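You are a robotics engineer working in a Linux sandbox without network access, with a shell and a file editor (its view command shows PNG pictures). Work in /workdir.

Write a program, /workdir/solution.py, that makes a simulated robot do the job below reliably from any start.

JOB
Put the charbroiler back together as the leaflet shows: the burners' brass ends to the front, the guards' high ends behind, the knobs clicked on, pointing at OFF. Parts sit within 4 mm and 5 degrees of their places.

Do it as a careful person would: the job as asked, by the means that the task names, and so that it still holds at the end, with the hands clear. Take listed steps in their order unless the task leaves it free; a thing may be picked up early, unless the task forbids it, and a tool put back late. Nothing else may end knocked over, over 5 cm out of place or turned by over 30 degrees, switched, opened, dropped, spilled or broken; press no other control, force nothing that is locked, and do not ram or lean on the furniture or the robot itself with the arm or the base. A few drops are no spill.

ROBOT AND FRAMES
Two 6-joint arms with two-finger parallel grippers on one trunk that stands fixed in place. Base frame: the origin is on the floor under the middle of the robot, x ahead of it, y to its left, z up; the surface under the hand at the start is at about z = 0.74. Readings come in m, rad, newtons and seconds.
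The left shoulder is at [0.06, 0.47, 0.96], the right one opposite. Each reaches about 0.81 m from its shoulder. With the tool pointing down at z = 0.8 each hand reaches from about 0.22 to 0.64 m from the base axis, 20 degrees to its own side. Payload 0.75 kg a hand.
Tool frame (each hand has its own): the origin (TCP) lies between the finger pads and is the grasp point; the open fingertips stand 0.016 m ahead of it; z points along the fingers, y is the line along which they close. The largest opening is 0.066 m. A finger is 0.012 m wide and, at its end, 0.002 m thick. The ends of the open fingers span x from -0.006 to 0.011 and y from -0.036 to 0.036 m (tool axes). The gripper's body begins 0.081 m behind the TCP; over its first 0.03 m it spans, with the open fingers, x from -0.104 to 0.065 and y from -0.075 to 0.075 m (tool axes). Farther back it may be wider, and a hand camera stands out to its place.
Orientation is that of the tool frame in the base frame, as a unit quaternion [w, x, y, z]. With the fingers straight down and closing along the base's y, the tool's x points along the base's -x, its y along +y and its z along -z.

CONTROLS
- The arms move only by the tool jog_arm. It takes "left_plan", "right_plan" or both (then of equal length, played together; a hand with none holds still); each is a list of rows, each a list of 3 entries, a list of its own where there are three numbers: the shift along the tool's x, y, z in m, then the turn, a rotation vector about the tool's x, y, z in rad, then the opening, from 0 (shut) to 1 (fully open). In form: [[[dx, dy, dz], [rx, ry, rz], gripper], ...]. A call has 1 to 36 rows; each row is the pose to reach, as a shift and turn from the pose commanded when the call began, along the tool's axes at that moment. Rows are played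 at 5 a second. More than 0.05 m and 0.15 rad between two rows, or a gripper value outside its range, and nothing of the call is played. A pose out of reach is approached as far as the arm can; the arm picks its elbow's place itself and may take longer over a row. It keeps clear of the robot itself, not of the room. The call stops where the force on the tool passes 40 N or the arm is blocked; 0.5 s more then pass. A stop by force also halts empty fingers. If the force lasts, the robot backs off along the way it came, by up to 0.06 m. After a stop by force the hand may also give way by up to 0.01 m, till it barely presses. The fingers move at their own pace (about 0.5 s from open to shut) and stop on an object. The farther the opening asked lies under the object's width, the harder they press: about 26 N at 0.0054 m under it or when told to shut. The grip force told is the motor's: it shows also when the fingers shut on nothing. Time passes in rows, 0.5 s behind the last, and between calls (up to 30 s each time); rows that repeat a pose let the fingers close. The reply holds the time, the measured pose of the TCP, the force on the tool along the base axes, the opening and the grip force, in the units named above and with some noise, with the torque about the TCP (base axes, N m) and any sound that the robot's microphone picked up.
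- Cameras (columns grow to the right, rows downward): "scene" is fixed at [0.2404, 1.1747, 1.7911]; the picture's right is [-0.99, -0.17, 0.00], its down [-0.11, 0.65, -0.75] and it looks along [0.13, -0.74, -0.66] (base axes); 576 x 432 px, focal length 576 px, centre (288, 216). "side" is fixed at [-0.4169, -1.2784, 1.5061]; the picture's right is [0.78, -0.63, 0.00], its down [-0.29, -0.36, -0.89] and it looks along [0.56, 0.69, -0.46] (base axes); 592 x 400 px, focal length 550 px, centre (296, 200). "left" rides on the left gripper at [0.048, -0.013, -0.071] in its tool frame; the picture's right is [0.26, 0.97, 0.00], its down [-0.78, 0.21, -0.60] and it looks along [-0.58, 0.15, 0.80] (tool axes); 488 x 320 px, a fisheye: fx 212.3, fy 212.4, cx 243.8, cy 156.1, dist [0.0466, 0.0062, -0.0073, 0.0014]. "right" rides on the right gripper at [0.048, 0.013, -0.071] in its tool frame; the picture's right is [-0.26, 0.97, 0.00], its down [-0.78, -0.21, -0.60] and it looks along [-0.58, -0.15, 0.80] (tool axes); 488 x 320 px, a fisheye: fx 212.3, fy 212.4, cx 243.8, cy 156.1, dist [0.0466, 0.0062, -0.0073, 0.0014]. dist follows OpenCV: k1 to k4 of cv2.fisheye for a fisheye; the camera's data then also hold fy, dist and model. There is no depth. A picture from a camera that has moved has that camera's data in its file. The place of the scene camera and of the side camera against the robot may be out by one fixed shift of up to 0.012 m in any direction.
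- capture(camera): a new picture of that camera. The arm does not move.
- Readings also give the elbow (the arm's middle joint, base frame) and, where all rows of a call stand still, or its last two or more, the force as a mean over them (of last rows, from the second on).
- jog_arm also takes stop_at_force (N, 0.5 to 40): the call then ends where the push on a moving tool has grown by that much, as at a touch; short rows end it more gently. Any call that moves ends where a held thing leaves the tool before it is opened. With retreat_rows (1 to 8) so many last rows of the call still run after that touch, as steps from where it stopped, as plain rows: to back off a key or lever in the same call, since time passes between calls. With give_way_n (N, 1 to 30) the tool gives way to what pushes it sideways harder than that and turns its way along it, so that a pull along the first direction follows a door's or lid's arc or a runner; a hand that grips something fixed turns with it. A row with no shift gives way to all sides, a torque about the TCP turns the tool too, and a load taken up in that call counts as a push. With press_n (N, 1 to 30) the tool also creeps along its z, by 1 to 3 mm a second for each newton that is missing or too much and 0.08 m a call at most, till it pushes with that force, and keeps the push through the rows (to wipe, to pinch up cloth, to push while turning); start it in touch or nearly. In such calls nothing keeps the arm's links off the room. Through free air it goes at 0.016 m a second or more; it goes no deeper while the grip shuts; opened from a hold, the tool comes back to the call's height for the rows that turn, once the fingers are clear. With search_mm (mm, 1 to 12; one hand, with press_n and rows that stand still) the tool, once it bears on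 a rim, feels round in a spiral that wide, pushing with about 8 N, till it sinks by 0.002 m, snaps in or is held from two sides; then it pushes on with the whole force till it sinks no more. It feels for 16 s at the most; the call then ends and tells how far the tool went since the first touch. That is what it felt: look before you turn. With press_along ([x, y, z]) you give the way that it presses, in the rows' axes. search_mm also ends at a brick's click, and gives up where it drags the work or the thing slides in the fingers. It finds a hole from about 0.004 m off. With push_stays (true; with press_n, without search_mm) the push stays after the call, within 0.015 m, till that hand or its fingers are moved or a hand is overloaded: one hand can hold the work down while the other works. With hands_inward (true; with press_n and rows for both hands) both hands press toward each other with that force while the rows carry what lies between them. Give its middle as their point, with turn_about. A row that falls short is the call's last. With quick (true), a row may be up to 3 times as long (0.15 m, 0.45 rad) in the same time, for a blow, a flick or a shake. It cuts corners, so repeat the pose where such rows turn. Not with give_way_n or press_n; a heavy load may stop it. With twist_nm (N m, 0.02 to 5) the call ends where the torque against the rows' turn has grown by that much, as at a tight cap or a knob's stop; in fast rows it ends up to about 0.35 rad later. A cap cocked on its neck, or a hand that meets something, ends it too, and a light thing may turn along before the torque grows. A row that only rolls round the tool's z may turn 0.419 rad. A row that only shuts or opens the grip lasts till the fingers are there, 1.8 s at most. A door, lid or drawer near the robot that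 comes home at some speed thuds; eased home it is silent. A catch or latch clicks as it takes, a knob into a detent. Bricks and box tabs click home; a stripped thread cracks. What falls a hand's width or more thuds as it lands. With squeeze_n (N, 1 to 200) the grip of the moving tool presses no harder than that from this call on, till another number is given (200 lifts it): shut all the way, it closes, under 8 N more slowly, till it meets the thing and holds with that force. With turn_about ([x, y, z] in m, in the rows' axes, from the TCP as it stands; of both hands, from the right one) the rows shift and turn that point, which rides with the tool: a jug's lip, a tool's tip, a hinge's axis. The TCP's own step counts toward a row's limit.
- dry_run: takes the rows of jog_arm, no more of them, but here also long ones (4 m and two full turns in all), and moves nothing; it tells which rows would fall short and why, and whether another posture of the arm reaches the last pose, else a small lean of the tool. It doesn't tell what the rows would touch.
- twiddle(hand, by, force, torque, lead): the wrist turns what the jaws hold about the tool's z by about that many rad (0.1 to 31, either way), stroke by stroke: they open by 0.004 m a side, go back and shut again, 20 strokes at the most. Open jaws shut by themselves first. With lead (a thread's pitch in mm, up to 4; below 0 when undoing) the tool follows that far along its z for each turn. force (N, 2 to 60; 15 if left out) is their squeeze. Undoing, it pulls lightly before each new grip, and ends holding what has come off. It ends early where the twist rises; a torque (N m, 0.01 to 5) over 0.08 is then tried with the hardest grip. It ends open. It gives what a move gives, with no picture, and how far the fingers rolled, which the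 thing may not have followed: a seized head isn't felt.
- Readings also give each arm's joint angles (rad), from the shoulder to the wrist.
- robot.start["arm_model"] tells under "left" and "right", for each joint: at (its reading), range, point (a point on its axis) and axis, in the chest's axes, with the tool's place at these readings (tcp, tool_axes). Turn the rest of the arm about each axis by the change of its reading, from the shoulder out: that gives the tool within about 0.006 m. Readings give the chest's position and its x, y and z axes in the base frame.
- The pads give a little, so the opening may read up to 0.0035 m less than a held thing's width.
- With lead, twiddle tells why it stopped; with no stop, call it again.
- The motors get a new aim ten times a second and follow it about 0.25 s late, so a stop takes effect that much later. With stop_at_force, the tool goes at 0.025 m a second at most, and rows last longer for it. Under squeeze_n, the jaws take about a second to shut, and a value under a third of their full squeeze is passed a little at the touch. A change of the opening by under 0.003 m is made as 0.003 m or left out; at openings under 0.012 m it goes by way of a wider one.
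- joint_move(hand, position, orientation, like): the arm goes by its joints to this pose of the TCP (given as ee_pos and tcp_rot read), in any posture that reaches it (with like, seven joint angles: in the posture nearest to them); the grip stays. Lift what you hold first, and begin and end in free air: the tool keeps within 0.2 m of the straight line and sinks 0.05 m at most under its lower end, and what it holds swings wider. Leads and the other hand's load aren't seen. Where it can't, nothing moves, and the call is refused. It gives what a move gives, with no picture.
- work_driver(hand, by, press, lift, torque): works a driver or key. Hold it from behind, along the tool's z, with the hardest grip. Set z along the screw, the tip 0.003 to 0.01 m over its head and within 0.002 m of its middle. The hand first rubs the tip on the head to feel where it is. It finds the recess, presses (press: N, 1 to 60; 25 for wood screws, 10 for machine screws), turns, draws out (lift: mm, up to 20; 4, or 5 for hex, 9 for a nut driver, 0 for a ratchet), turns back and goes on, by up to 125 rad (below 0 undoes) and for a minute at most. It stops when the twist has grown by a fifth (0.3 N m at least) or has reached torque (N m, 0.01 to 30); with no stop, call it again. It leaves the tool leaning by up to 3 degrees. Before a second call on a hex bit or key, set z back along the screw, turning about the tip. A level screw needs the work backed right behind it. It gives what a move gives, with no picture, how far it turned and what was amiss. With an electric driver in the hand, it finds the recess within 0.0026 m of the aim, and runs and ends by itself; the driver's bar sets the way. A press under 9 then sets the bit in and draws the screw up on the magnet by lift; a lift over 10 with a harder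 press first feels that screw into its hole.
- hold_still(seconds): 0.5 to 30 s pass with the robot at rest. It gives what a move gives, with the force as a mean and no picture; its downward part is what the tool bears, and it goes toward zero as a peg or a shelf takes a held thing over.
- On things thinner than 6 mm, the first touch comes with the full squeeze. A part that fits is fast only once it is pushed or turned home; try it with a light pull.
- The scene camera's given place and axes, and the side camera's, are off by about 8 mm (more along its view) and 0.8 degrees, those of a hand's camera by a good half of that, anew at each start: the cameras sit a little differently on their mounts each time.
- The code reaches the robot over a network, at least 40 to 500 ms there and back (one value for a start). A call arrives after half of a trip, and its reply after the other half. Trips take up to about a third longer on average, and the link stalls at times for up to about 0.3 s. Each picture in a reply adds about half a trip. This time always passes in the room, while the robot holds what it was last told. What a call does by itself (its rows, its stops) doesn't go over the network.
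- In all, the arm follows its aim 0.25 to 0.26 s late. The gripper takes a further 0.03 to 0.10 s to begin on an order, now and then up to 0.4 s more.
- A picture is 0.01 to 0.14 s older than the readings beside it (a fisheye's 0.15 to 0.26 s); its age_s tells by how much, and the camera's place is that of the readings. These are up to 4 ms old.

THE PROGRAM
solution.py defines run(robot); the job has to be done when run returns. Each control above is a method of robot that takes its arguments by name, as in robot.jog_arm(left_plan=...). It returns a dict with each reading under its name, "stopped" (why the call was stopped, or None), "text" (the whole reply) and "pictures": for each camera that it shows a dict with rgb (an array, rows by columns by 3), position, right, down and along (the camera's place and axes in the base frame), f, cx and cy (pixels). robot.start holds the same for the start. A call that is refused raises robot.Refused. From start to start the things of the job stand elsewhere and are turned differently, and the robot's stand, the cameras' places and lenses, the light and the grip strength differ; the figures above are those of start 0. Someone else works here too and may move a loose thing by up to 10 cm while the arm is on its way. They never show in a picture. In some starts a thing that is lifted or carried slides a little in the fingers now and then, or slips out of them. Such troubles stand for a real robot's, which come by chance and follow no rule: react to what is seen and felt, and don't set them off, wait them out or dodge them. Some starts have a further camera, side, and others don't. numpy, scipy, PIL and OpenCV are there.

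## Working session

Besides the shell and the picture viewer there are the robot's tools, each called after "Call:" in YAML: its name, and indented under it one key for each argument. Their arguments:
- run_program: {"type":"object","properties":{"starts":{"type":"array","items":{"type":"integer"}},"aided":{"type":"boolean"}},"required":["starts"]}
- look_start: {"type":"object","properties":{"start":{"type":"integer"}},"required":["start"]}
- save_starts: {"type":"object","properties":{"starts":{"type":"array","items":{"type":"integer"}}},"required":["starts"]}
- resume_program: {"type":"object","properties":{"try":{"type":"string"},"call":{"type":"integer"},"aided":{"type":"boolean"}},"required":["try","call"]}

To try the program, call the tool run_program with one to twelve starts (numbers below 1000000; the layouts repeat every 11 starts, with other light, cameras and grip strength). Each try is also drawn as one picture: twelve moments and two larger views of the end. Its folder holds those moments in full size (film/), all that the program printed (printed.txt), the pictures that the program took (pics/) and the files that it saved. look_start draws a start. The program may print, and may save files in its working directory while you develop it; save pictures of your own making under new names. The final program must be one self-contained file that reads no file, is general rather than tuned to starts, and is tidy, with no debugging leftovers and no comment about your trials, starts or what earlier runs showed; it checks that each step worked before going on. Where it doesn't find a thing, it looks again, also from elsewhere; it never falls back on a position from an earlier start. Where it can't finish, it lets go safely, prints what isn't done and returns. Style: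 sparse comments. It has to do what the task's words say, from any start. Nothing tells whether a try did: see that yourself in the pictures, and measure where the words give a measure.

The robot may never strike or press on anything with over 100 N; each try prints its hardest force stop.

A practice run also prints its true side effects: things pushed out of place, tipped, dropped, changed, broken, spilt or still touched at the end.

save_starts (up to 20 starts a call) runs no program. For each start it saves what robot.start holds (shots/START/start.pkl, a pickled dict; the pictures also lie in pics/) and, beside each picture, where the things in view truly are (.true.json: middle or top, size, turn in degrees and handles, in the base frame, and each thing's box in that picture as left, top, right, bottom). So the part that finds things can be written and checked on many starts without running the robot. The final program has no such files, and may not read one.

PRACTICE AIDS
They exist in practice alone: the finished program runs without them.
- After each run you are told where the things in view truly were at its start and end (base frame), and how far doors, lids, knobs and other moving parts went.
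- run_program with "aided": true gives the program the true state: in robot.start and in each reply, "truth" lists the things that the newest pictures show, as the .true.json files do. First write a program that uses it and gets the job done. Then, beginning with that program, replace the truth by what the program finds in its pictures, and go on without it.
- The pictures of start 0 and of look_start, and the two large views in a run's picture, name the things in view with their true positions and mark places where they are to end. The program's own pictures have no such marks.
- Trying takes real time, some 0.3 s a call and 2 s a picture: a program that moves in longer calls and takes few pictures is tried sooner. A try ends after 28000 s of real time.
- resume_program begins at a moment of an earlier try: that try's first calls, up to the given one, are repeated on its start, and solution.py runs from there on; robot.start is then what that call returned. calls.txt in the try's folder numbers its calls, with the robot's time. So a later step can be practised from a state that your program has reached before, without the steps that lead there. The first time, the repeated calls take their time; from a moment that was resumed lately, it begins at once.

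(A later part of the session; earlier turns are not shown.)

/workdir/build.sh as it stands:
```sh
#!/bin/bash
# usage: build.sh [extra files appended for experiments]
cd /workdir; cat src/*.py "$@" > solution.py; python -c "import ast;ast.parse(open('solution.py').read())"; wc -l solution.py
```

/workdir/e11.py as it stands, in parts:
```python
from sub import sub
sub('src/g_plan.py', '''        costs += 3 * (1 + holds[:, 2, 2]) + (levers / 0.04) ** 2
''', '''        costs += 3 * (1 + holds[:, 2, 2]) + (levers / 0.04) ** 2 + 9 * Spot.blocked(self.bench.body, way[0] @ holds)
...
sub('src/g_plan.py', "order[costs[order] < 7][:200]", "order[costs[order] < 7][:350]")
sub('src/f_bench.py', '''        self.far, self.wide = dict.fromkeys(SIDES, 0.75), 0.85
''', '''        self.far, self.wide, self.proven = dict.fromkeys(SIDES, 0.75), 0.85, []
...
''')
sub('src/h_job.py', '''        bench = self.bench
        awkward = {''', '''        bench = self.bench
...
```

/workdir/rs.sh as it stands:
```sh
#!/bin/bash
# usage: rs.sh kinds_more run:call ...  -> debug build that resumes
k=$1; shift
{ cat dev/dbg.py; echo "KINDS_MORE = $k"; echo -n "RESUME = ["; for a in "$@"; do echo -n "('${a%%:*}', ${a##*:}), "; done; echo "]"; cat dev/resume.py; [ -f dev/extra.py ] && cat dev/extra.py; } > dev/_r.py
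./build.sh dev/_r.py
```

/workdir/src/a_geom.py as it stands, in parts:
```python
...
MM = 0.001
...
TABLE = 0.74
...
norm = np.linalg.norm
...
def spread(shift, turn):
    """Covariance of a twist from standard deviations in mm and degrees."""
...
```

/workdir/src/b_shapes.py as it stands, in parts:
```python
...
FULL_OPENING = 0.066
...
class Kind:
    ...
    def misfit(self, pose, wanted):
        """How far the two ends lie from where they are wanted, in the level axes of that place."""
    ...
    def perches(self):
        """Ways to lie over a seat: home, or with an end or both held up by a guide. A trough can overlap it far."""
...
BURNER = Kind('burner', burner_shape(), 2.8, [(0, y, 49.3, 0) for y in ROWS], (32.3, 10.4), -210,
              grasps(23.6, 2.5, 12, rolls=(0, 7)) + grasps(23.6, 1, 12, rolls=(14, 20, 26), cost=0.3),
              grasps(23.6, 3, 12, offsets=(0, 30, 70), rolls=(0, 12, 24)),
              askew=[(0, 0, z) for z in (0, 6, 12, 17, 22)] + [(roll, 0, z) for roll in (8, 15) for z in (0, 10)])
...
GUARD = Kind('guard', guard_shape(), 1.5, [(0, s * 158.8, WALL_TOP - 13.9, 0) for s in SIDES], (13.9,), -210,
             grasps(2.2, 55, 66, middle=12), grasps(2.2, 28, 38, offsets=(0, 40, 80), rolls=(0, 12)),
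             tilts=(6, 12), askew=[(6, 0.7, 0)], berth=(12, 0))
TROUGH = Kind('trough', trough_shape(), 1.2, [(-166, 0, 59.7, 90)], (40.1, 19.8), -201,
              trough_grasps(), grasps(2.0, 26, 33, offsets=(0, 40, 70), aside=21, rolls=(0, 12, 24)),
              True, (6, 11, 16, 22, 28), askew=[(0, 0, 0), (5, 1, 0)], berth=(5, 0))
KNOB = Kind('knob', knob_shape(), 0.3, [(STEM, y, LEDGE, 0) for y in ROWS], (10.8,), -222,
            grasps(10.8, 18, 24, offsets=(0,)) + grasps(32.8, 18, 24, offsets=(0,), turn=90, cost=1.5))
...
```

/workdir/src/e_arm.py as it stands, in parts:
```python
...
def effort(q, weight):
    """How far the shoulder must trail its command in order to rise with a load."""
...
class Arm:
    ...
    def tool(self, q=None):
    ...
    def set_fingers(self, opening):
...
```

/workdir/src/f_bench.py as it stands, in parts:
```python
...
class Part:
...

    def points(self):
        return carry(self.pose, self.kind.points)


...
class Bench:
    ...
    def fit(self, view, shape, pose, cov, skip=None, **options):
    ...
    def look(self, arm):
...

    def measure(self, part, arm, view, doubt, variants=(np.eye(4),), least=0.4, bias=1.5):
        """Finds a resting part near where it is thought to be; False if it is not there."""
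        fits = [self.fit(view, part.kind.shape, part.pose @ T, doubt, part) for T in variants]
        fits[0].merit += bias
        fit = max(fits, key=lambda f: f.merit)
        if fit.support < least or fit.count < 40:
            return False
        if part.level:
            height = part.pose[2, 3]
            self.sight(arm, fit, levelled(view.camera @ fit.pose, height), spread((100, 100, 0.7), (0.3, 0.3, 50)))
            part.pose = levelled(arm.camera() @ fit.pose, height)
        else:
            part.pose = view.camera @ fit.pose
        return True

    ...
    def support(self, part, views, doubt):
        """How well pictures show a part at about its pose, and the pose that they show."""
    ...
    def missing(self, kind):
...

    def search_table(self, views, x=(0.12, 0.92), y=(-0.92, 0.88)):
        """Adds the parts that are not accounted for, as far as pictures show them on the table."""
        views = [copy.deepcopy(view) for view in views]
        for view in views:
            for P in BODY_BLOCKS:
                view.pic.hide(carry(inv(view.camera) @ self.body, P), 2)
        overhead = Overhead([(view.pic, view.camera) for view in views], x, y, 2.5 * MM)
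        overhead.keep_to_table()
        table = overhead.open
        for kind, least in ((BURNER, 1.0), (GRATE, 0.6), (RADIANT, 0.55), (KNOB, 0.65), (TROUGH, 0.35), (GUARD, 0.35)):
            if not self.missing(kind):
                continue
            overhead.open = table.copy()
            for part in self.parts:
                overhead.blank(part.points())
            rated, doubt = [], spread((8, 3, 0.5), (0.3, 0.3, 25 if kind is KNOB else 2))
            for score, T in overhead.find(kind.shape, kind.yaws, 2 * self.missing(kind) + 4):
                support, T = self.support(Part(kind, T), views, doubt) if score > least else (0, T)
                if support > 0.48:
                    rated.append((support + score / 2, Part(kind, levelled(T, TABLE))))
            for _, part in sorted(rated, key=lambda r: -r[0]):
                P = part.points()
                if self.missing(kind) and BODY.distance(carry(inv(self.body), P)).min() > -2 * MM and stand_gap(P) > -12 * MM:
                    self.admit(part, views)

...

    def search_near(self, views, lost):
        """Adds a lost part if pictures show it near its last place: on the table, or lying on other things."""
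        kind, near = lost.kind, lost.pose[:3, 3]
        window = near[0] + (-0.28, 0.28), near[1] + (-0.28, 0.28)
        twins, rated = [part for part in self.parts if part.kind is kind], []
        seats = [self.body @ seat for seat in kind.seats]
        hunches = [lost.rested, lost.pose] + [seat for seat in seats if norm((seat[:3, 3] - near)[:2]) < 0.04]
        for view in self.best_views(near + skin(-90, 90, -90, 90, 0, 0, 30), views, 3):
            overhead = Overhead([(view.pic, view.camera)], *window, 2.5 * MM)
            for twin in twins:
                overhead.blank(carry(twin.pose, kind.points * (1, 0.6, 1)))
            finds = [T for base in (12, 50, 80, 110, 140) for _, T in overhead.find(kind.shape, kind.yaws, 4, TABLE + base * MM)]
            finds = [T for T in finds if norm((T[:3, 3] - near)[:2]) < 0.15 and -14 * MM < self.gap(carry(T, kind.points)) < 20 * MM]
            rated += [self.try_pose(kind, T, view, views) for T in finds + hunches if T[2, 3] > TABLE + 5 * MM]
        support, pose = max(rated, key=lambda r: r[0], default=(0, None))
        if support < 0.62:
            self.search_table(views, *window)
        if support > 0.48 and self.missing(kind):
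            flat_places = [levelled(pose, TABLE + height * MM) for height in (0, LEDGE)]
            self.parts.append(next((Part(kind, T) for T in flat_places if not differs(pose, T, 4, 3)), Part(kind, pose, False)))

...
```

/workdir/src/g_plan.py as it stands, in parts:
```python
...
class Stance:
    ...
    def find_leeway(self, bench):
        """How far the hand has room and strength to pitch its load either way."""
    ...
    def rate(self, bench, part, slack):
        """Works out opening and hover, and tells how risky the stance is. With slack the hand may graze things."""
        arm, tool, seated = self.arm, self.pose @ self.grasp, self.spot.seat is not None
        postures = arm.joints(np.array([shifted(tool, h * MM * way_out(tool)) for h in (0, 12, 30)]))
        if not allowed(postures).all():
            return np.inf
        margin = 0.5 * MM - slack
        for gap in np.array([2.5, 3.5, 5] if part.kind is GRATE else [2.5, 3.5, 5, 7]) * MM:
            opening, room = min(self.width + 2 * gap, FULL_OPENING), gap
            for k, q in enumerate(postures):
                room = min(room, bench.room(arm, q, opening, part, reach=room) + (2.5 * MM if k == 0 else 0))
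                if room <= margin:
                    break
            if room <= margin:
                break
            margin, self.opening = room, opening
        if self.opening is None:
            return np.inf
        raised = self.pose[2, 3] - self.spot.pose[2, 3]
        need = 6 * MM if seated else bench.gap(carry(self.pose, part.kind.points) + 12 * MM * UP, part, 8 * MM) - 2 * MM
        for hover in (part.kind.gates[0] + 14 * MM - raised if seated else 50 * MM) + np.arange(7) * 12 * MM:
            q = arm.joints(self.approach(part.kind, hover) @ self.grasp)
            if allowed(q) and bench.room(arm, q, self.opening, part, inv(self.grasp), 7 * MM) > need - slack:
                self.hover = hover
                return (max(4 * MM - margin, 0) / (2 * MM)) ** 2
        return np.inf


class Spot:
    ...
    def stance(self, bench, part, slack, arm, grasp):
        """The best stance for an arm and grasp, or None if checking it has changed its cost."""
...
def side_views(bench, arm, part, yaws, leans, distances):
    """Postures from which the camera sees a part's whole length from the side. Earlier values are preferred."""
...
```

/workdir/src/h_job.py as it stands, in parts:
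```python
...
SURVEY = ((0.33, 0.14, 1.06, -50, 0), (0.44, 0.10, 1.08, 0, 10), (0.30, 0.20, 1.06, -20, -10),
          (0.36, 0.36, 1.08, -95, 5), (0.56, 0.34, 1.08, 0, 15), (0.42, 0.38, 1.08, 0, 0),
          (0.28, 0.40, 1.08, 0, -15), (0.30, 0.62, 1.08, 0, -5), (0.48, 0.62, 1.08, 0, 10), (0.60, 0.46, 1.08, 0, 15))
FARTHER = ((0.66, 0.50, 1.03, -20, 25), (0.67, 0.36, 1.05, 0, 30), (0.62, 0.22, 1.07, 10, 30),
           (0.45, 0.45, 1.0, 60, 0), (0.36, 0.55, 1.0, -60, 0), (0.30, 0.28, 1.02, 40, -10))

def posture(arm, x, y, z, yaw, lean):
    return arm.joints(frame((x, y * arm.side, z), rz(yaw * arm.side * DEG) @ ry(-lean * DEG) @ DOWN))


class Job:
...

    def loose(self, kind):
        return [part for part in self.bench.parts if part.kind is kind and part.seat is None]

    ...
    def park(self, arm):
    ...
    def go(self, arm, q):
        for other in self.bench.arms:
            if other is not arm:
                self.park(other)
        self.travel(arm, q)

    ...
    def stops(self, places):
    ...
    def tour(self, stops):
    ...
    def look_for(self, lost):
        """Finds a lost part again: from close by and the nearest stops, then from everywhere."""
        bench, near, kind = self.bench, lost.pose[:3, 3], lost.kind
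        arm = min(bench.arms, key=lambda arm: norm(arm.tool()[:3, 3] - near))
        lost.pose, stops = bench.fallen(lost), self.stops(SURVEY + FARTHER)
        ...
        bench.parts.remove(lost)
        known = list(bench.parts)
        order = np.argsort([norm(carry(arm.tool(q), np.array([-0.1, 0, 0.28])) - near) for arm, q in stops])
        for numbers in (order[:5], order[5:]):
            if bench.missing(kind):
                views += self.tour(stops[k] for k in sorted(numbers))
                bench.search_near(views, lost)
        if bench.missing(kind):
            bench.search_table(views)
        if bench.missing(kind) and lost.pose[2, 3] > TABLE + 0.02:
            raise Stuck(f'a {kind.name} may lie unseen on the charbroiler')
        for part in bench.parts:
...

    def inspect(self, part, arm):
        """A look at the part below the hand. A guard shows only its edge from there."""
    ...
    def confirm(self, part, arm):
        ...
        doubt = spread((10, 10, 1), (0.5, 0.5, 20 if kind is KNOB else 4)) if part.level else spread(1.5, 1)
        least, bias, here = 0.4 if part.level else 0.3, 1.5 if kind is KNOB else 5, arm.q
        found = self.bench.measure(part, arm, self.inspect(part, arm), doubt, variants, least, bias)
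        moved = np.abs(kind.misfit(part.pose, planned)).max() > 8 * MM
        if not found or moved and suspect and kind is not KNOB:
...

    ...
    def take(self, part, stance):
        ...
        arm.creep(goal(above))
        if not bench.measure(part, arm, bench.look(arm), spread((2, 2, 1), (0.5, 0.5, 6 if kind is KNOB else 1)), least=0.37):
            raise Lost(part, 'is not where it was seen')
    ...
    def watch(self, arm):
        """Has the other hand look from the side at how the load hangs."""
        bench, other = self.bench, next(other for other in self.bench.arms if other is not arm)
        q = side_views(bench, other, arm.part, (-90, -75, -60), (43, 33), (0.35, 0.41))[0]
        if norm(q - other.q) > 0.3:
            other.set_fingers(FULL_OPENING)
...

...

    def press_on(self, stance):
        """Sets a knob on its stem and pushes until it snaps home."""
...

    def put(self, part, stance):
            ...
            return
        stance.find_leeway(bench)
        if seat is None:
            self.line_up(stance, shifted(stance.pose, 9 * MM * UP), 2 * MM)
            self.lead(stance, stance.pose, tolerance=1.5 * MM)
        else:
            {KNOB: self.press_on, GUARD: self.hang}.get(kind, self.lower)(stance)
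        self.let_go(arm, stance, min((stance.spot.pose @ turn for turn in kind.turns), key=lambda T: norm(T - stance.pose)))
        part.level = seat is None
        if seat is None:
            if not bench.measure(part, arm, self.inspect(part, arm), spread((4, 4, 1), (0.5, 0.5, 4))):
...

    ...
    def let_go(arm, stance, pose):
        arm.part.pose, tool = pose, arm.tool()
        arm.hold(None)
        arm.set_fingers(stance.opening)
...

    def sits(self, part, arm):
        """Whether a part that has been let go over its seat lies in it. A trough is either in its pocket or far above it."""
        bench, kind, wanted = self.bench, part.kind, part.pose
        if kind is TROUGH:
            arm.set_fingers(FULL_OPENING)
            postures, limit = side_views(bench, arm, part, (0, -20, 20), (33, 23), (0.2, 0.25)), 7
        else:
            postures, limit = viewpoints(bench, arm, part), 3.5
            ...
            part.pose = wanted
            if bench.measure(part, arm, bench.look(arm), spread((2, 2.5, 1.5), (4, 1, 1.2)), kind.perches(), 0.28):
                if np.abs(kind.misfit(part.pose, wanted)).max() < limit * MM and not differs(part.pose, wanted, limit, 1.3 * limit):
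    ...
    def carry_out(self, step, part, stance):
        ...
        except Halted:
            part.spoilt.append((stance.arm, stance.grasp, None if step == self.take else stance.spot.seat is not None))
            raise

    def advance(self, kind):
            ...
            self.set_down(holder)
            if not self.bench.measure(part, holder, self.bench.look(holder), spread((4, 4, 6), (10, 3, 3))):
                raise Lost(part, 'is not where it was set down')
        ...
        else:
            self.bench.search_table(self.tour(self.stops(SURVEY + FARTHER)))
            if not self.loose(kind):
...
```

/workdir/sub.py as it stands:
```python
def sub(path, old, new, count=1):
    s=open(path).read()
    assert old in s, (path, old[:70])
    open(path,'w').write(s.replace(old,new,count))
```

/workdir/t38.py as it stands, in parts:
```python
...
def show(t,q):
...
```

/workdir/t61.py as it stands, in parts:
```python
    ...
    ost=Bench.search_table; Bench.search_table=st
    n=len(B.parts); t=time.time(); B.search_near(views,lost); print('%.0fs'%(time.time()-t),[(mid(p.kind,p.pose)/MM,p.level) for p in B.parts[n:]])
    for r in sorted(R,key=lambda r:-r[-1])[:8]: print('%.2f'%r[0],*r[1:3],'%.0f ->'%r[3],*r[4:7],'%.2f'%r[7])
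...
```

```bash
cd /workdir && cp -r src src_bak041 && cat > e12.py <<'EOF'
from sub import sub
H='src/h_job.py'; F='src/f_bench.py'; G='src/g_plan.py'
# searches
sub(F, "def search_table(self, views, x=(0.12, 0.92), y=(-0.92, 0.88)):", "def search_table(self, views, needed=0.48, x=(0.12, 0.92), y=(-0.92, 0.88)):")
sub(F, "                if support > 0.48:\n", "                if support > needed:\n")
sub(F, "def search_near(self, views, lost):", "def search_near(self, views, lost, needed):")
sub(F, '''        twins, rated = [part for part in self.parts if part.kind is kind], []
''', '''        twins, rated = [part for part in self.parts if part.kind is kind], []
        if lost.rested[2, 3] > TABLE + 5 * MM:
            rated.append(self.support(Part(kind, lost.rested), views, spread((3, 2, 0.7), (0.4, 0.4, 1.5))))
''')
sub(F, '''        support, pose = max(rated, key=lambda r: r[0], default=(0, None))
        if support < 0.62:
            self.search_table(views, *window)
        if support > 0.48 and self.missing(kind):
''', '''        support, pose = max(rated, key=lambda r: r[0], default=(0, None))
        if support < 0.62:
            self.search_table(views, max(needed, support - 0.1), *window)
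        if support > needed and self.missing(kind):
''')
sub(H, '''        for numbers in (order[:5], order[5:]):
            if bench.missing(kind):
                views += self.tour(stops[k] for k in sorted(numbers))
                bench.search_near(views, lost)
        if bench.missing(kind):
            bench.search_table(views)
''', '''        for numbers, needed in ((order[:5], 0.45), (order[5:], 0.38)):
            if bench.missing(kind):
                views += self.tour(stops[k] for k in sorted(numbers))
                bench.search_near(views, lost, needed)
        if bench.missing(kind):
            bench.search_table(views, 0.38)
''')
sub(H, "self.bench.search_table(self.tour(self.stops(SURVEY + FARTHER)))", "self.bench.search_table(self.tour(self.stops(SURVEY + FARTHER)), 0.38)")
# thresholds
sub(F, '''    def points(self):
''', '''    def needs(self):
        """The share of its edges that a picture must show. Bare steel shows few."""
        steel = self.kind in (GUARD, TROUGH)
        return 0.29 if not self.level or steel and self.fresh else 0.35 if steel else 0.39

    def points(self):
''')
sub(F, "variants=(np.eye(4),), least=0.4, bias=1.5):", "variants=(np.eye(4),), least=0.0, bias=1.5):")
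sub(F, "if fit.support < least or fit.count < 40:", "if fit.support < max(least, part.needs()) or fit.count < 40:")
sub(H, '''        least, bias, here = 0.4 if part.level else 0.3, 1.5 if kind is KNOB else 5, arm.q
        found = self.bench.measure(part, arm, self.inspect(part, arm), doubt, variants, least, bias)
''', '''        here = arm.q
        found = self.bench.measure(part, arm, self.inspect(part, arm), doubt, variants, bias=1.5 if kind is KNOB else 5)
''')
sub(H, "(0.5, 0.5, 6 if kind is KNOB else 1)), least=0.37):", "(0.5, 0.5, 6 if kind is KNOB else 1))):")
sub(H, "spread((4, 4, 6), (10, 3, 3))):", "spread((4, 4, 6), (10, 3, 3)), least=0.4):")
sub(H, '''            part.spoilt.append((stance.arm, stance.grasp, None if step == self.take else stance.spot.seat is not None))
''', '''            part.spoilt.append((stance.arm, stance.grasp, None if step == self.take else stance.spot.seat is not None))
            part.fresh = False
''')
# seat check from the side
sub(H, '''

def posture(''', '''# Yaws, leans and distances from which a guard or a trough shows how high it lies.
ASPECTS = {GUARD: ((-90, -75, -60), (43, 33), (0.35, 0.41)), TROUGH: ((0, -20, 20), (33, 23), (0.2, 0.25))}


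def posture(''')
sub(H, '''    def loose(self, kind):''', '''    def other(self, arm):
        return self.bench.arms[arm is self.bench.arms[0]]

    def loose(self, kind):''')
sub(H, '''        for other in self.bench.arms:
            if other is not arm:
                self.park(other)
''', '''        self.park(self.other(arm))
''')
sub(H, '''        bench, other = self.bench, next(other for other in self.bench.arms if other is not arm)
        q = side_views(bench, other, arm.part, (-90, -75, -60), (43, 33), (0.35, 0.41))[0]
''', '''        bench, other = self.bench, self.other(arm)
        q = side_views(bench, other, arm.part, *ASPECTS[GUARD])[0]
''')
sub(H, '''lies in it. A trough is either in its pocket or far above it."""
        bench, kind, wanted = self.bench, part.kind, part.pose
        if kind is TROUGH:
            arm.set_fingers(FULL_OPENING)
            postures, limit = side_views(bench, arm, part, (0, -20, 20), (33, 23), (0.2, 0.25)), 7
''', '''lies in it. A guard or trough is either home or far above it."""
        bench, kind, wanted = self.bench, part.kind, part.pose
        if kind in ASPECTS:
            arm = self.other(arm) if kind is GUARD else arm
            arm.set_fingers(FULL_OPENING)
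            postures, limit = side_views(bench, arm, part, *ASPECTS[kind]), 7
''')
sub(H, "kind.perches(), 0.28):", "kind.perches()):")
# letting go inside the guides
sub(H, '''        else:
            {KNOB: self.press_on, GUARD: self.hang}.get(kind, self.lower)(stance)
        self.let_go(arm, stance, min((stance.spot.pose @ turn for turn in kind.turns), key=lambda T: norm(T - stance.pose)))
''', '''        elif kind is KNOB:
            self.press_on(stance)
        else:
            self.insert(stance, wanted)
        self.let_go(arm, stance, wanted)
''')
sub(H, '''        stance.find_leeway(bench)
''', '''        stance.find_leeway(bench)
        wanted = min((stance.spot.pose @ turn for turn in kind.turns), key=lambda T: norm(T - stance.pose))
''')
sub(H, '''    def press_on(self, stance):''', '''    def insert(self, stance, wanted):
        """Brings the load to its seat. If it is held up when already between the guides, it may settle by itself."""
        arm, part = stance.arm, stance.arm.part
        try:
            (self.hang if part.kind is GUARD else self.lower)(stance)
        except Lost:
            raise
        except Halted:
            self.bench.look(arm)
            if (np.abs(part.kind.misfit(part.pose, wanted)) > (5 * MM, 4 * MM, min(part.kind.gates[0] - 5 * MM, 24 * MM))).any():
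                raise

    def press_on(self, stance):''')
sub(G, '''                return (max(4 * MM - margin, 0) / (2 * MM)) ** 2
''', '''                stranded = seated and part.kind is BURNER and effort(postures[0], part.kind.weight) > arm.stall - 0.003
                return (max(4 * MM - margin, 0) / (2 * MM)) ** 2 + 2.5 * stranded
''')
sub('t61.py', "B.search_near(views,lost)", "B.search_near(views,lost,float(os.environ.get('NEED',.45)))")
EOF
PYTHONPATH=. python3 e12.py && ./build.sh && grep -n "rested" src/*.py && (python3 t61.py 041_start71 749 767 > o1.txt; python3 t61.py 041_start70 989 1001 >> o1.txt) & (sleep 3; cd /workdir; NEED=.38 python3 t61.py 041_start75 144 218 > o2.txt;  python3 t61.py 041_start70 1134 1146 >> o2.txt); wait; grep -h -A2 "^true" /workdir/o1.txt /workdir/o2.txt
```

```text
2281 solution.py
src/f_bench.py:9:        self.rested, self.seat, self.spoilt, self.balks, self.fresh = pose, None, [], 0, False
src/f_bench.py:301:        if lost.rested[2, 3] > TABLE + 5 * MM:
src/f_bench.py:302:            rated.append(self.support(Part(kind, lost.rested), views, spread((3, 2, 0.7), (0.4, 0.4, 1.5))))
src/f_bench.py:304:        hunches = [lost.rested, lost.pose] + [seat for seat in seats if norm((seat[:3, 3] - near)[:2]) < 0.04]
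src/h_job.py:187:        part.rested, part.home, part.fresh = part.pose, part.pose if part.on_table() else part.home, False
src/h_job.py:196:            self.let_go(arm, stance, part.rested)
true [(array([313.1,  27.8, 861. ]), 0.0)] lost [311.6  26.7 858.6] 89.21436177911959
19s [(array([312.1,  27.7, 860.6]), True)]
0.00 758 [311.6  26.7 858.6] 89 -> [311.5  28.2 839.4] [89.  -1.7 -1.2] False 0.53
--
true [(array([ 425.6, -739.2,  760. ]), -164.0)] lost [ 444.1 -670.   758. ] 14.37039567919565
8s [(array([ 411.7, -586.5,  755.3]), True), (array([ 423.4, -740.2,  760. ]), True)]
table [(np.float64(0.48), 'knob', array([ 412., -586.])), (np.float64(0.48), 'trough', array([ 423., -740.])), (np.float64(0.44), 'knob', array([ 412., -586.])), (np.float64(0.41), 'knob', array([ 410., -585.]))]
--
true [(array([522.7, -52.1, 815. ]), -98.0)] lost [523.  -54.  838.4] -2.0150964607327255
43s [(array([526.9, -54.2, 807.3]), False)]
0.43 150 [532.4 -50.7 802. ] -4 -> [526.9 -54.2 807.3] [ -9.   -1.9 -16.8] True 0.51
--
true [(array([ 425.6, -739.2,  760. ]), -164.0)] lost [ 424.7 -738.   758. ] 15.981378389485782
4s [(array([ 423.1, -740.3,  760. ]), True)]
table [(np.float64(0.46), 'trough', array([ 423., -740.])), (np.float64(0.34), 'trough', array([ 422., -733.])), (np.float64(0.28), 'trough', array([ 418., -726.])), (np.float64(0.28), 'trough', array([ 418., -722.]))]
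```

```bash
cd /workdir && python3 - <<'EOF'
from sub import sub
sub('src/h_job.py', '''        arm.part.pose, tool = pose, arm.tool()
''', '''        arm.part.pose, arm.part.rested, tool = pose, pose, arm.tool()
''')
EOF
./build.sh && (OMP_NUM_THREADS=1 K=burner timeout 550 python3 t18.py 2 3 4 5 6 > o1.txt 2>&1 & OMP_NUM_THREADS=1 K=burner timeout 550 python3 t18.py 7 8 9 10 11 12 > o2.txt 2>&1; wait; cat o1.txt o2.txt | cut -c1-200); ./rs.sh 1 041_start75:144 041_start71:749
```

```text
2281 solution.py
2 bu12R bu9 bu13 bu8R bu5 | route 16 3s max 0.4 plan 42s max 10.1
3 bu6R bu3 bu6 bu5R bu1 | route 16 3s max 0.4 plan 8s max 2.8
4 bu7R bu4 bu12R bu9 bu5R bu1 | route 21 4s max 1.5 plan 20s max 6.1
5 bu2 bu10R bu7 bu1 | route 11 3s max 0.6 plan 20s max 7.0
6 bu6R bu3 bu7 bu3 | route 13 2s max 0.5 plan 10s max 3.4
7 bu6R bu2 bu9R bu5 bu4R bu1 | route 20 3s max 0.5 plan 21s max 6.9
8 bu6 bu16R bu14 bu5 | route 13 6s max 1.7 plan 21s max 5.7
9 bu2 bu11R bu8 bu1 | route 13 7s max 1.7 plan 23s max 9.3
10 bu6R bu3 bu7 bu4R bu1 | route 17 4s max 1.2 plan 10s max 2.7
11 bu4R bu1 bu5R bu1 bu4R bu0 | route 20 4s max 0.8 plan 4s max 0.7
12 bu4R bu2 bu8R bu5 bu4R bu1 | route 20 3s max 0.5 plan 19s max 6.6
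2467 solution.py
```

Call:
resume_program:
  try: "041_start75"
  call: 144
  aided: true

```text
start 75: the program ran to its end; ended at 916 s after 248 calls; force stops 1, the hardest at 40 N; side effects: none; picture: runs/042_start75/film.png
truly, at the start (base frame, m): tube burner middle [0.259, 0.4, 0.752], turned 13.0 degrees; flame radiant middle [0.48, 0.339, 0.753], turned -1.0 degrees; tube burner middle [0.335, 0.333, 0.752], turned 2.0 degrees; flame radiant middle [0.556, 0.37, 0.753], turned -3.0 degrees; tube burner middle [0.4, 0.347, 0.752], turned -2.0 degrees; flame radiant middle [0.671, 0.358, 0.753], turned -3.0 degrees; cast iron grate middle [0.274, -0.329, 0.752], turned 1.0 degrees; cast iron grate middle [0.365, -0.306, 0.752], turned -5.0 degrees; cast iron grate middle [0.466, -0.286, 0.752], turned 4.0 degrees; cast iron grate middle [0.56, -0.31, 0.752], turned 0.0 degrees; cast iron grate middle [0.752, -0.357, 0.752], turned -88.0 degrees; splash guard middle [0.471, 0.527, 0.781], turned -91.0 degrees; splash guard middle [0.556, 0.594, 0.781], turned -81.0 degrees; grease trough middle [0.671, -0.553, 0.76], turned -131.0 degrees; gas knob middle [0.293, -0.532, 0.755], turned -43.0 degrees; gas knob middle [0.361, -0.515, 0.755], turned -108.0 degrees
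truly, at the end (base frame, m): tube burner middle [0.365, 0.029, 0.812], turned -180.0 degrees; flame radiant middle [0.48, 0.339, 0.753], turned -1.0 degrees; tube burner middle [0.52, 0.129, 0.802], turned -90.0 degrees; flame radiant middle [0.556, 0.37, 0.753], turned -3.0 degrees; tube burner middle [0.52, -0.052, 0.815], turned -98.0 degrees; flame radiant middle [0.671, 0.358, 0.753], turned -3.0 degrees; cast iron grate middle [0.274, -0.329, 0.752], turned 1.0 degrees; cast iron grate middle [0.365, -0.306, 0.752], turned -5.0 degrees; cast iron grate middle [0.466, -0.286, 0.752], turned 4.0 degrees; cast iron grate middle [0.56, -0.31, 0.752], turned 0.0 degrees; cast iron grate middle [0.752, -0.357, 0.752], turned -88.0 degrees; splash guard middle [0.471, 0.527, 0.781], turned -91.0 degrees; splash guard middle [0.556, 0.594, 0.781], turned -81.0 degrees; grease trough middle [0.671, -0.553, 0.76], turned -131.0 degrees; gas knob middle [0.293, -0.532, 0.755], turned -43.0 degrees; gas knob middle [0.361, -0.515, 0.755], turned -108.0 degrees
a burner may lie unseen on the charbroiler
a burner slipped out of the fingers
a burner slipped out of the fingers
a burner may lie unseen on the charbroiler
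seated 100000 calls 248 sim 916 cpu 196
```

Call:
resume_program:
  try: "041_start71"
  call: 749
  aided: true

```text
start 71: the program ran to its end; ended at 1776 s after 59 calls; force stops 0; side effects: none; picture: runs/043_start71/film.png
truly, at the start (base frame, m): tube burner middle [0.264, 0.413, 0.752], turned 11.0 degrees; flame radiant middle [0.47, 0.36, 0.753], turned 0.0 degrees; tube burner middle [0.337, 0.391, 0.752], turned -1.0 degrees; flame radiant middle [0.563, 0.355, 0.753], turned -1.0 degrees; tube burner middle [0.39, 0.333, 0.752], turned 7.0 degrees; flame radiant middle [0.658, 0.344, 0.753], turned -2.0 degrees; cast iron grate middle [0.258, -0.324, 0.752], turned -14.0 degrees; cast iron grate middle [0.378, -0.315, 0.752], turned 4.0 degrees; cast iron grate middle [0.474, -0.302, 0.752], turned -1.0 degrees; cast iron grate middle [0.555, -0.303, 0.752], turned 3.0 degrees; cast iron grate middle [0.697, -0.304, 0.752], turned 21.0 degrees; splash guard middle [0.457, 0.551, 0.781], turned -103.0 degrees; splash guard middle [0.439, 0.67, 0.781], turned -100.0 degrees; grease trough middle [0.698, -0.546, 0.76], turned 89.0 degrees; gas knob middle [0.334, -0.548, 0.755], turned -69.0 degrees; gas knob middle [0.397, -0.505, 0.755], turned -80.0 degrees
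truly, at the end (base frame, m): tube burner middle [0.519, -0.069, 0.802], turned -90.0 degrees; flame radiant middle [0.52, 0.129, 0.835], turned -90.0 degrees; tube burner middle [0.519, 0.03, 0.802], turned -90.0 degrees; flame radiant middle [0.521, -0.069, 0.835], turned -90.0 degrees; tube burner middle [0.519, 0.13, 0.802], turned -90.0 degrees; flame radiant middle [0.519, 0.03, 0.835], turned 91.0 degrees; cast iron grate middle [0.521, -0.09, 0.868], turned 90.0 degrees; cast iron grate middle [0.52, 0.151, 0.868], turned -90.0 degrees; cast iron grate middle [0.521, -0.03, 0.868], turned -90.0 degrees; cast iron grate middle [0.52, 0.09, 0.868], turned 90.0 degrees; cast iron grate middle [0.521, 0.03, 0.868], turned 90.0 degrees; splash guard middle [0.521, 0.189, 0.927], turned -90.0 degrees; splash guard middle [0.521, -0.129, 0.927], turned -90.0 degrees; grease trough middle [0.698, -0.546, 0.76], turned 89.0 degrees; gas knob middle [0.334, -0.548, 0.755], turned -69.0 degrees; gas knob middle [0.397, -0.505, 0.755], turned -80.0 degrees
seated 335200 calls 59 sim 1776 cpu 24
```

```bash
cd /workdir && ls runs | tail -8 && cat lg.sh lr.sh rs.sh build.sh && ./lg.sh 042_start75 170 | tail -60
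```

```text
041_start71
041_start72
041_start73
041_start74
041_start75
041_start76
042_start75
043_start71
#!/bin/bash
# usage: lg.sh run  -> key events
grep -E "PLAN|RAKE|TROUBLE|SITS|MISSEATED|!!|search|survey|Error|slow|END" /workdir/runs/$1/log.txt | cut -c1-${2:-170}
#!/bin/bash
# usage: lr.sh run a b -> log lines of calls a..b
awk -v a=$2 -v b=$3 '$1>=a && $1<=b' /workdir/runs/$1/log.txt | sed -E 's/ +/ /g; s/dtool \[[^]]*\] ?//; s/true-mine/T/' | cut -c1-${4:-190}
#!/bin/bash
# usage: rs.sh kinds_more run:call ...  -> debug build that resumes
k=$1; shift
{ cat dev/dbg.py; echo "KINDS_MORE = $k"; echo -n "RESUME = ["; for a in "$@"; do echo -n "('${a%%:*}', ${a##*:}), "; done; echo "]"; cat dev/resume.py; [ -f dev/extra.py ] && cat dev/extra.py; } > dev/_r.py
./build.sh dev/_r.py
#!/bin/bash
# usage: build.sh [extra files appended for experiments]
cd /workdir; cat src/*.py "$@" > solution.py; python -c "import ast;ast.parse(open('solution.py').read())"; wc -l solution.py
   0 TROUBLE a burner lost
  18 search 0 found; missing {'burner': 1} []
  18 search near []
  74 search 0 found; missing {'burner': 1} []
  74 search near []
  74 search 0 found; missing {'burner': 1} []
  74 PLAN burner [244. 314. 740.] cost 11.0 8.1s seat 0 l p-8 r14 o0 w24 t0 z0 op3.5 h50 | l p-8 r14 o0 w24 t0 z0 op3.5 h50 | l p-21 r-26 o-0 w24 t0 z0 op2.5 h50 | l p-21
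  86 !! jog_arm stopped in row 1 (left hand): the held thing left the tool; the commanded pose is now the measured one left joints allow a turn about the tool's z of: [5.
  86 TROUBLE a burner slipped out of the fingers
  99 search near [('burner', array([245., 314., 740.]), True, 'true-mine [-1.4 -0.9  0. ] yaw 0.1')]
 154 search 0 found; missing {'burner': 1} []
 154 search near []
 154 search 0 found; missing {'burner': 1} []
 154 PLAN burner [245. 314. 740.] cost 11.8 8.0s seat 0 l p-8 r-20 o-0 w24 t0 z0 op3.5 h50 | l p-8 r-20 o-0 w24 t0 z0 op3.5 h50 | r p-24 r-7 o-11 w24 t0 z0 op5.0 h50 | r 
 169 PLAN burner [246. 315. 790.] cost 10.7 3.7s seat 0 l p-7 r-21 o-1 w24 t0 z0 op5.0 h50 | r p-24 r-7 o-11 w24 t0 z0 op5.0 h50 | r p-24 r-7 o-11 w24 t0 z22 op2.5 h24
 172 !! jog_arm stopped in row 5 (left hand): the held thing left the tool; the commanded pose is now the measured one left joints allow a turn about the tool's z of: [2.
 172 TROUBLE a burner slipped out of the fingers
 190 search 0 found; missing {'burner': 2} []
 190 search near []
 248 search 0 found; missing {'burner': 2} []
 248 search near []
 248 search 0 found; missing {'burner': 2} []
 248 END sim 916 s cpu 196 s
```

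```bash
cd /workdir && cat src/d_search.py
```

```text
# ---------------------------------------------------------------- searching the table

class Overhead:
    """Pictures laid onto level planes, where edges at a plane's height agree from all views."""

    def __init__(self, views, x, y, cell=2 * MM):
        self.views, self.cell, self.levels = views, cell, {}
        self.x, self.y = np.arange(*x, cell), np.arange(*y, cell)
        self.grid = np.stack(np.meshgrid(self.x, self.y, [0.0], indexing='ij'), -1)[:, :, 0].astype(np.float32)
        self.open = np.ones(self.grid.shape[:2], np.uint8)

    def keep_to_table(self):
        _, _, dark, warm = self.level(TABLE)
        pale = cv2.morphologyEx((dark + warm < 0.3).astype(np.uint8), cv2.MORPH_OPEN, np.ones((5, 5), np.uint8))
        outlines = cv2.findContours(pale, cv2.RETR_EXTERNAL, cv2.CHAIN_APPROX_SIMPLE)[0]
        top = cv2.fillConvexPoly(0 * self.open, cv2.convexHull(max(outlines, key=cv2.contourArea)), 1)
        self.open &= cv2.erode(top, np.ones((5, 5), np.uint8))

    def blank(self, P):
        cells = np.rint((P[:, 1::-1] - (self.y[0], self.x[0])) / self.cell).astype(np.int32)
        cv2.fillConvexPoly(self.open, cv2.convexHull(cells), 0)
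        cv2.polylines(self.open, [cv2.convexHull(cells)], True, 0, 3)

    def level(self, z):
        """Edge direction (doubled angle, two layers), darkness and warmth of colour at a height."""
        key = int(round(z / (1.5 * self.cell)))
        if key not in self.levels:
            total, count = np.zeros((4,) + self.grid.shape[:2], np.float32), 1e-3
            for pic, camera in self.views:
                X = carry(inv(camera).astype(np.float32), self.grid + np.float32([0, 0, key * 1.5 * self.cell]))
                uv = pic.project(X)
                seen = cv2.erode(pic.shows(uv).astype(np.uint8), np.ones((3, 3), np.uint8)) * (X[..., 2] > 0)
                weight = (seen / (1 + (norm(X, axis=2) / pic.focal[0] / self.cell) ** 3)).astype(np.float32)
                grey, dark, warm = np.moveaxis(pic.read(pic.tones(), uv), 2, 0)
                gx, gy = np.gradient(grey)
                layers = [gx * gx - gy * gy, 2 * gx * gy, gx * gx + gy * gy]
                a, b, power = (cv2.GaussianBlur(v, (0, 0), 0.7) for v in layers)
                scale = power + 0.012 ** 2 + 0.3 * cv2.GaussianBlur(power, (0, 0), 2)
                total += np.array([a / scale, b / scale, dark, warm]) * weight
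                count = count + weight
            self.levels[key] = total / (count + 0.1)
        return self.levels[key]

    def scores(self, pattern, yaw, base):
        total = np.zeros(self.grid.shape[:2], np.float32)
        rows, columns = total.shape
        layers = {}
        for (x, y, z), angle, layer, weight in pattern:
            level = self.level(base + z)
            key = id(level), angle, layer
            if key not in layers:
                turn = np.float32(2 * (angle + yaw))
                layers[key] = self.open * (level[layer] if layer else level[0] * np.cos(turn) + level[1] * np.sin(turn))
            i, j = np.rint((rz(yaw) @ (x, y, 0))[:2] / self.cell).astype(int)
            if abs(i) < rows and abs(j) < columns:
                total[max(-i, 0):rows - max(i, 0), max(-j, 0):columns - max(j, 0)] += (
                    weight * layers[key][max(i, 0):rows + min(i, 0), max(j, 0):columns + min(j, 0)])
        return total

    def find(self, shape, yaws, count, base=TABLE):
        """The likeliest level poses of a shape, best first."""
        pattern, found = top_pattern(shape), []
        for yaw in yaws:
            score = self.scores(pattern, yaw, base)
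            peaks = np.flatnonzero(score == cv2.dilate(score, np.ones((9, 9), np.uint8)))
            for k in peaks[np.argsort(-score.flat[peaks])[:count]]:
                found.append((score.flat[k], flat(*self.grid.reshape(-1, 3)[k, :2], yaw, base)))
        ends, best = np.array([shape.low, shape.high]) * (1, 0, 0), []
        for score, T in sorted(found, key=lambda f: -f[0]):
            if all(norm(carry(T, ends) - carry(other, ends), axis=1).max() > 0.022 for _, other in best):
                best.append((score, T))
            if len(best) == count:
                break
        return best


def top_pattern(shape):
    """What marks a shape from above: (point, direction across the edge, layer, weight)."""
    rng = np.random.default_rng(0)
    P = shape.P + shape.out * 0.4 * MM
    open_above = ~shape.crossed(P, np.array([0.01, 0.01, 5.0]))[0]
    level = (np.abs(shape.T[:, 2]) < 0.5) & open_above & (shape.kind != shape.ROUND)
    across = np.round(np.arctan2(shape.T[:, 0], -shape.T[:, 1]) % np.pi, 2)
    pattern = []
    for ends, share in ((False, 0.7), (True, 0.3)):
        i = np.flatnonzero(level & ((np.abs(shape.T[:, 1]) > 0.7) == ends))
        i = rng.permutation(i)[:int(110 * share)]
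        pattern += [(shape.P[k], across[k], 0, share / len(i)) for k in i]
    middle = min(shape.high[2] / 2, 0.012)
    spots = rng.uniform(shape.low - 0.014, shape.high + 0.014, (4000, 3))
    spots[:, 2] = middle
    inside = np.maximum.reduceat(spots @ shape.planes[:, :3].T + shape.planes[:, 3], shape.starts, 1) < -2 * MM
    beside = spots[np.abs(shape.distance(spots) - 0.011) < 0.003][:24]
    for layer, tones in ((2, ('iron',)), (3, ('brass', 'copper'))):
        within = spots[inside[:, np.isin(shape.tones, tones)].any(1)][:24]
        if len(within):
            pattern += [(p, 0, layer, 0.6 / len(within)) for p in within]
            pattern += [(p, 0, layer, -0.5 / len(beside)) for p in beside]
    return pattern
```

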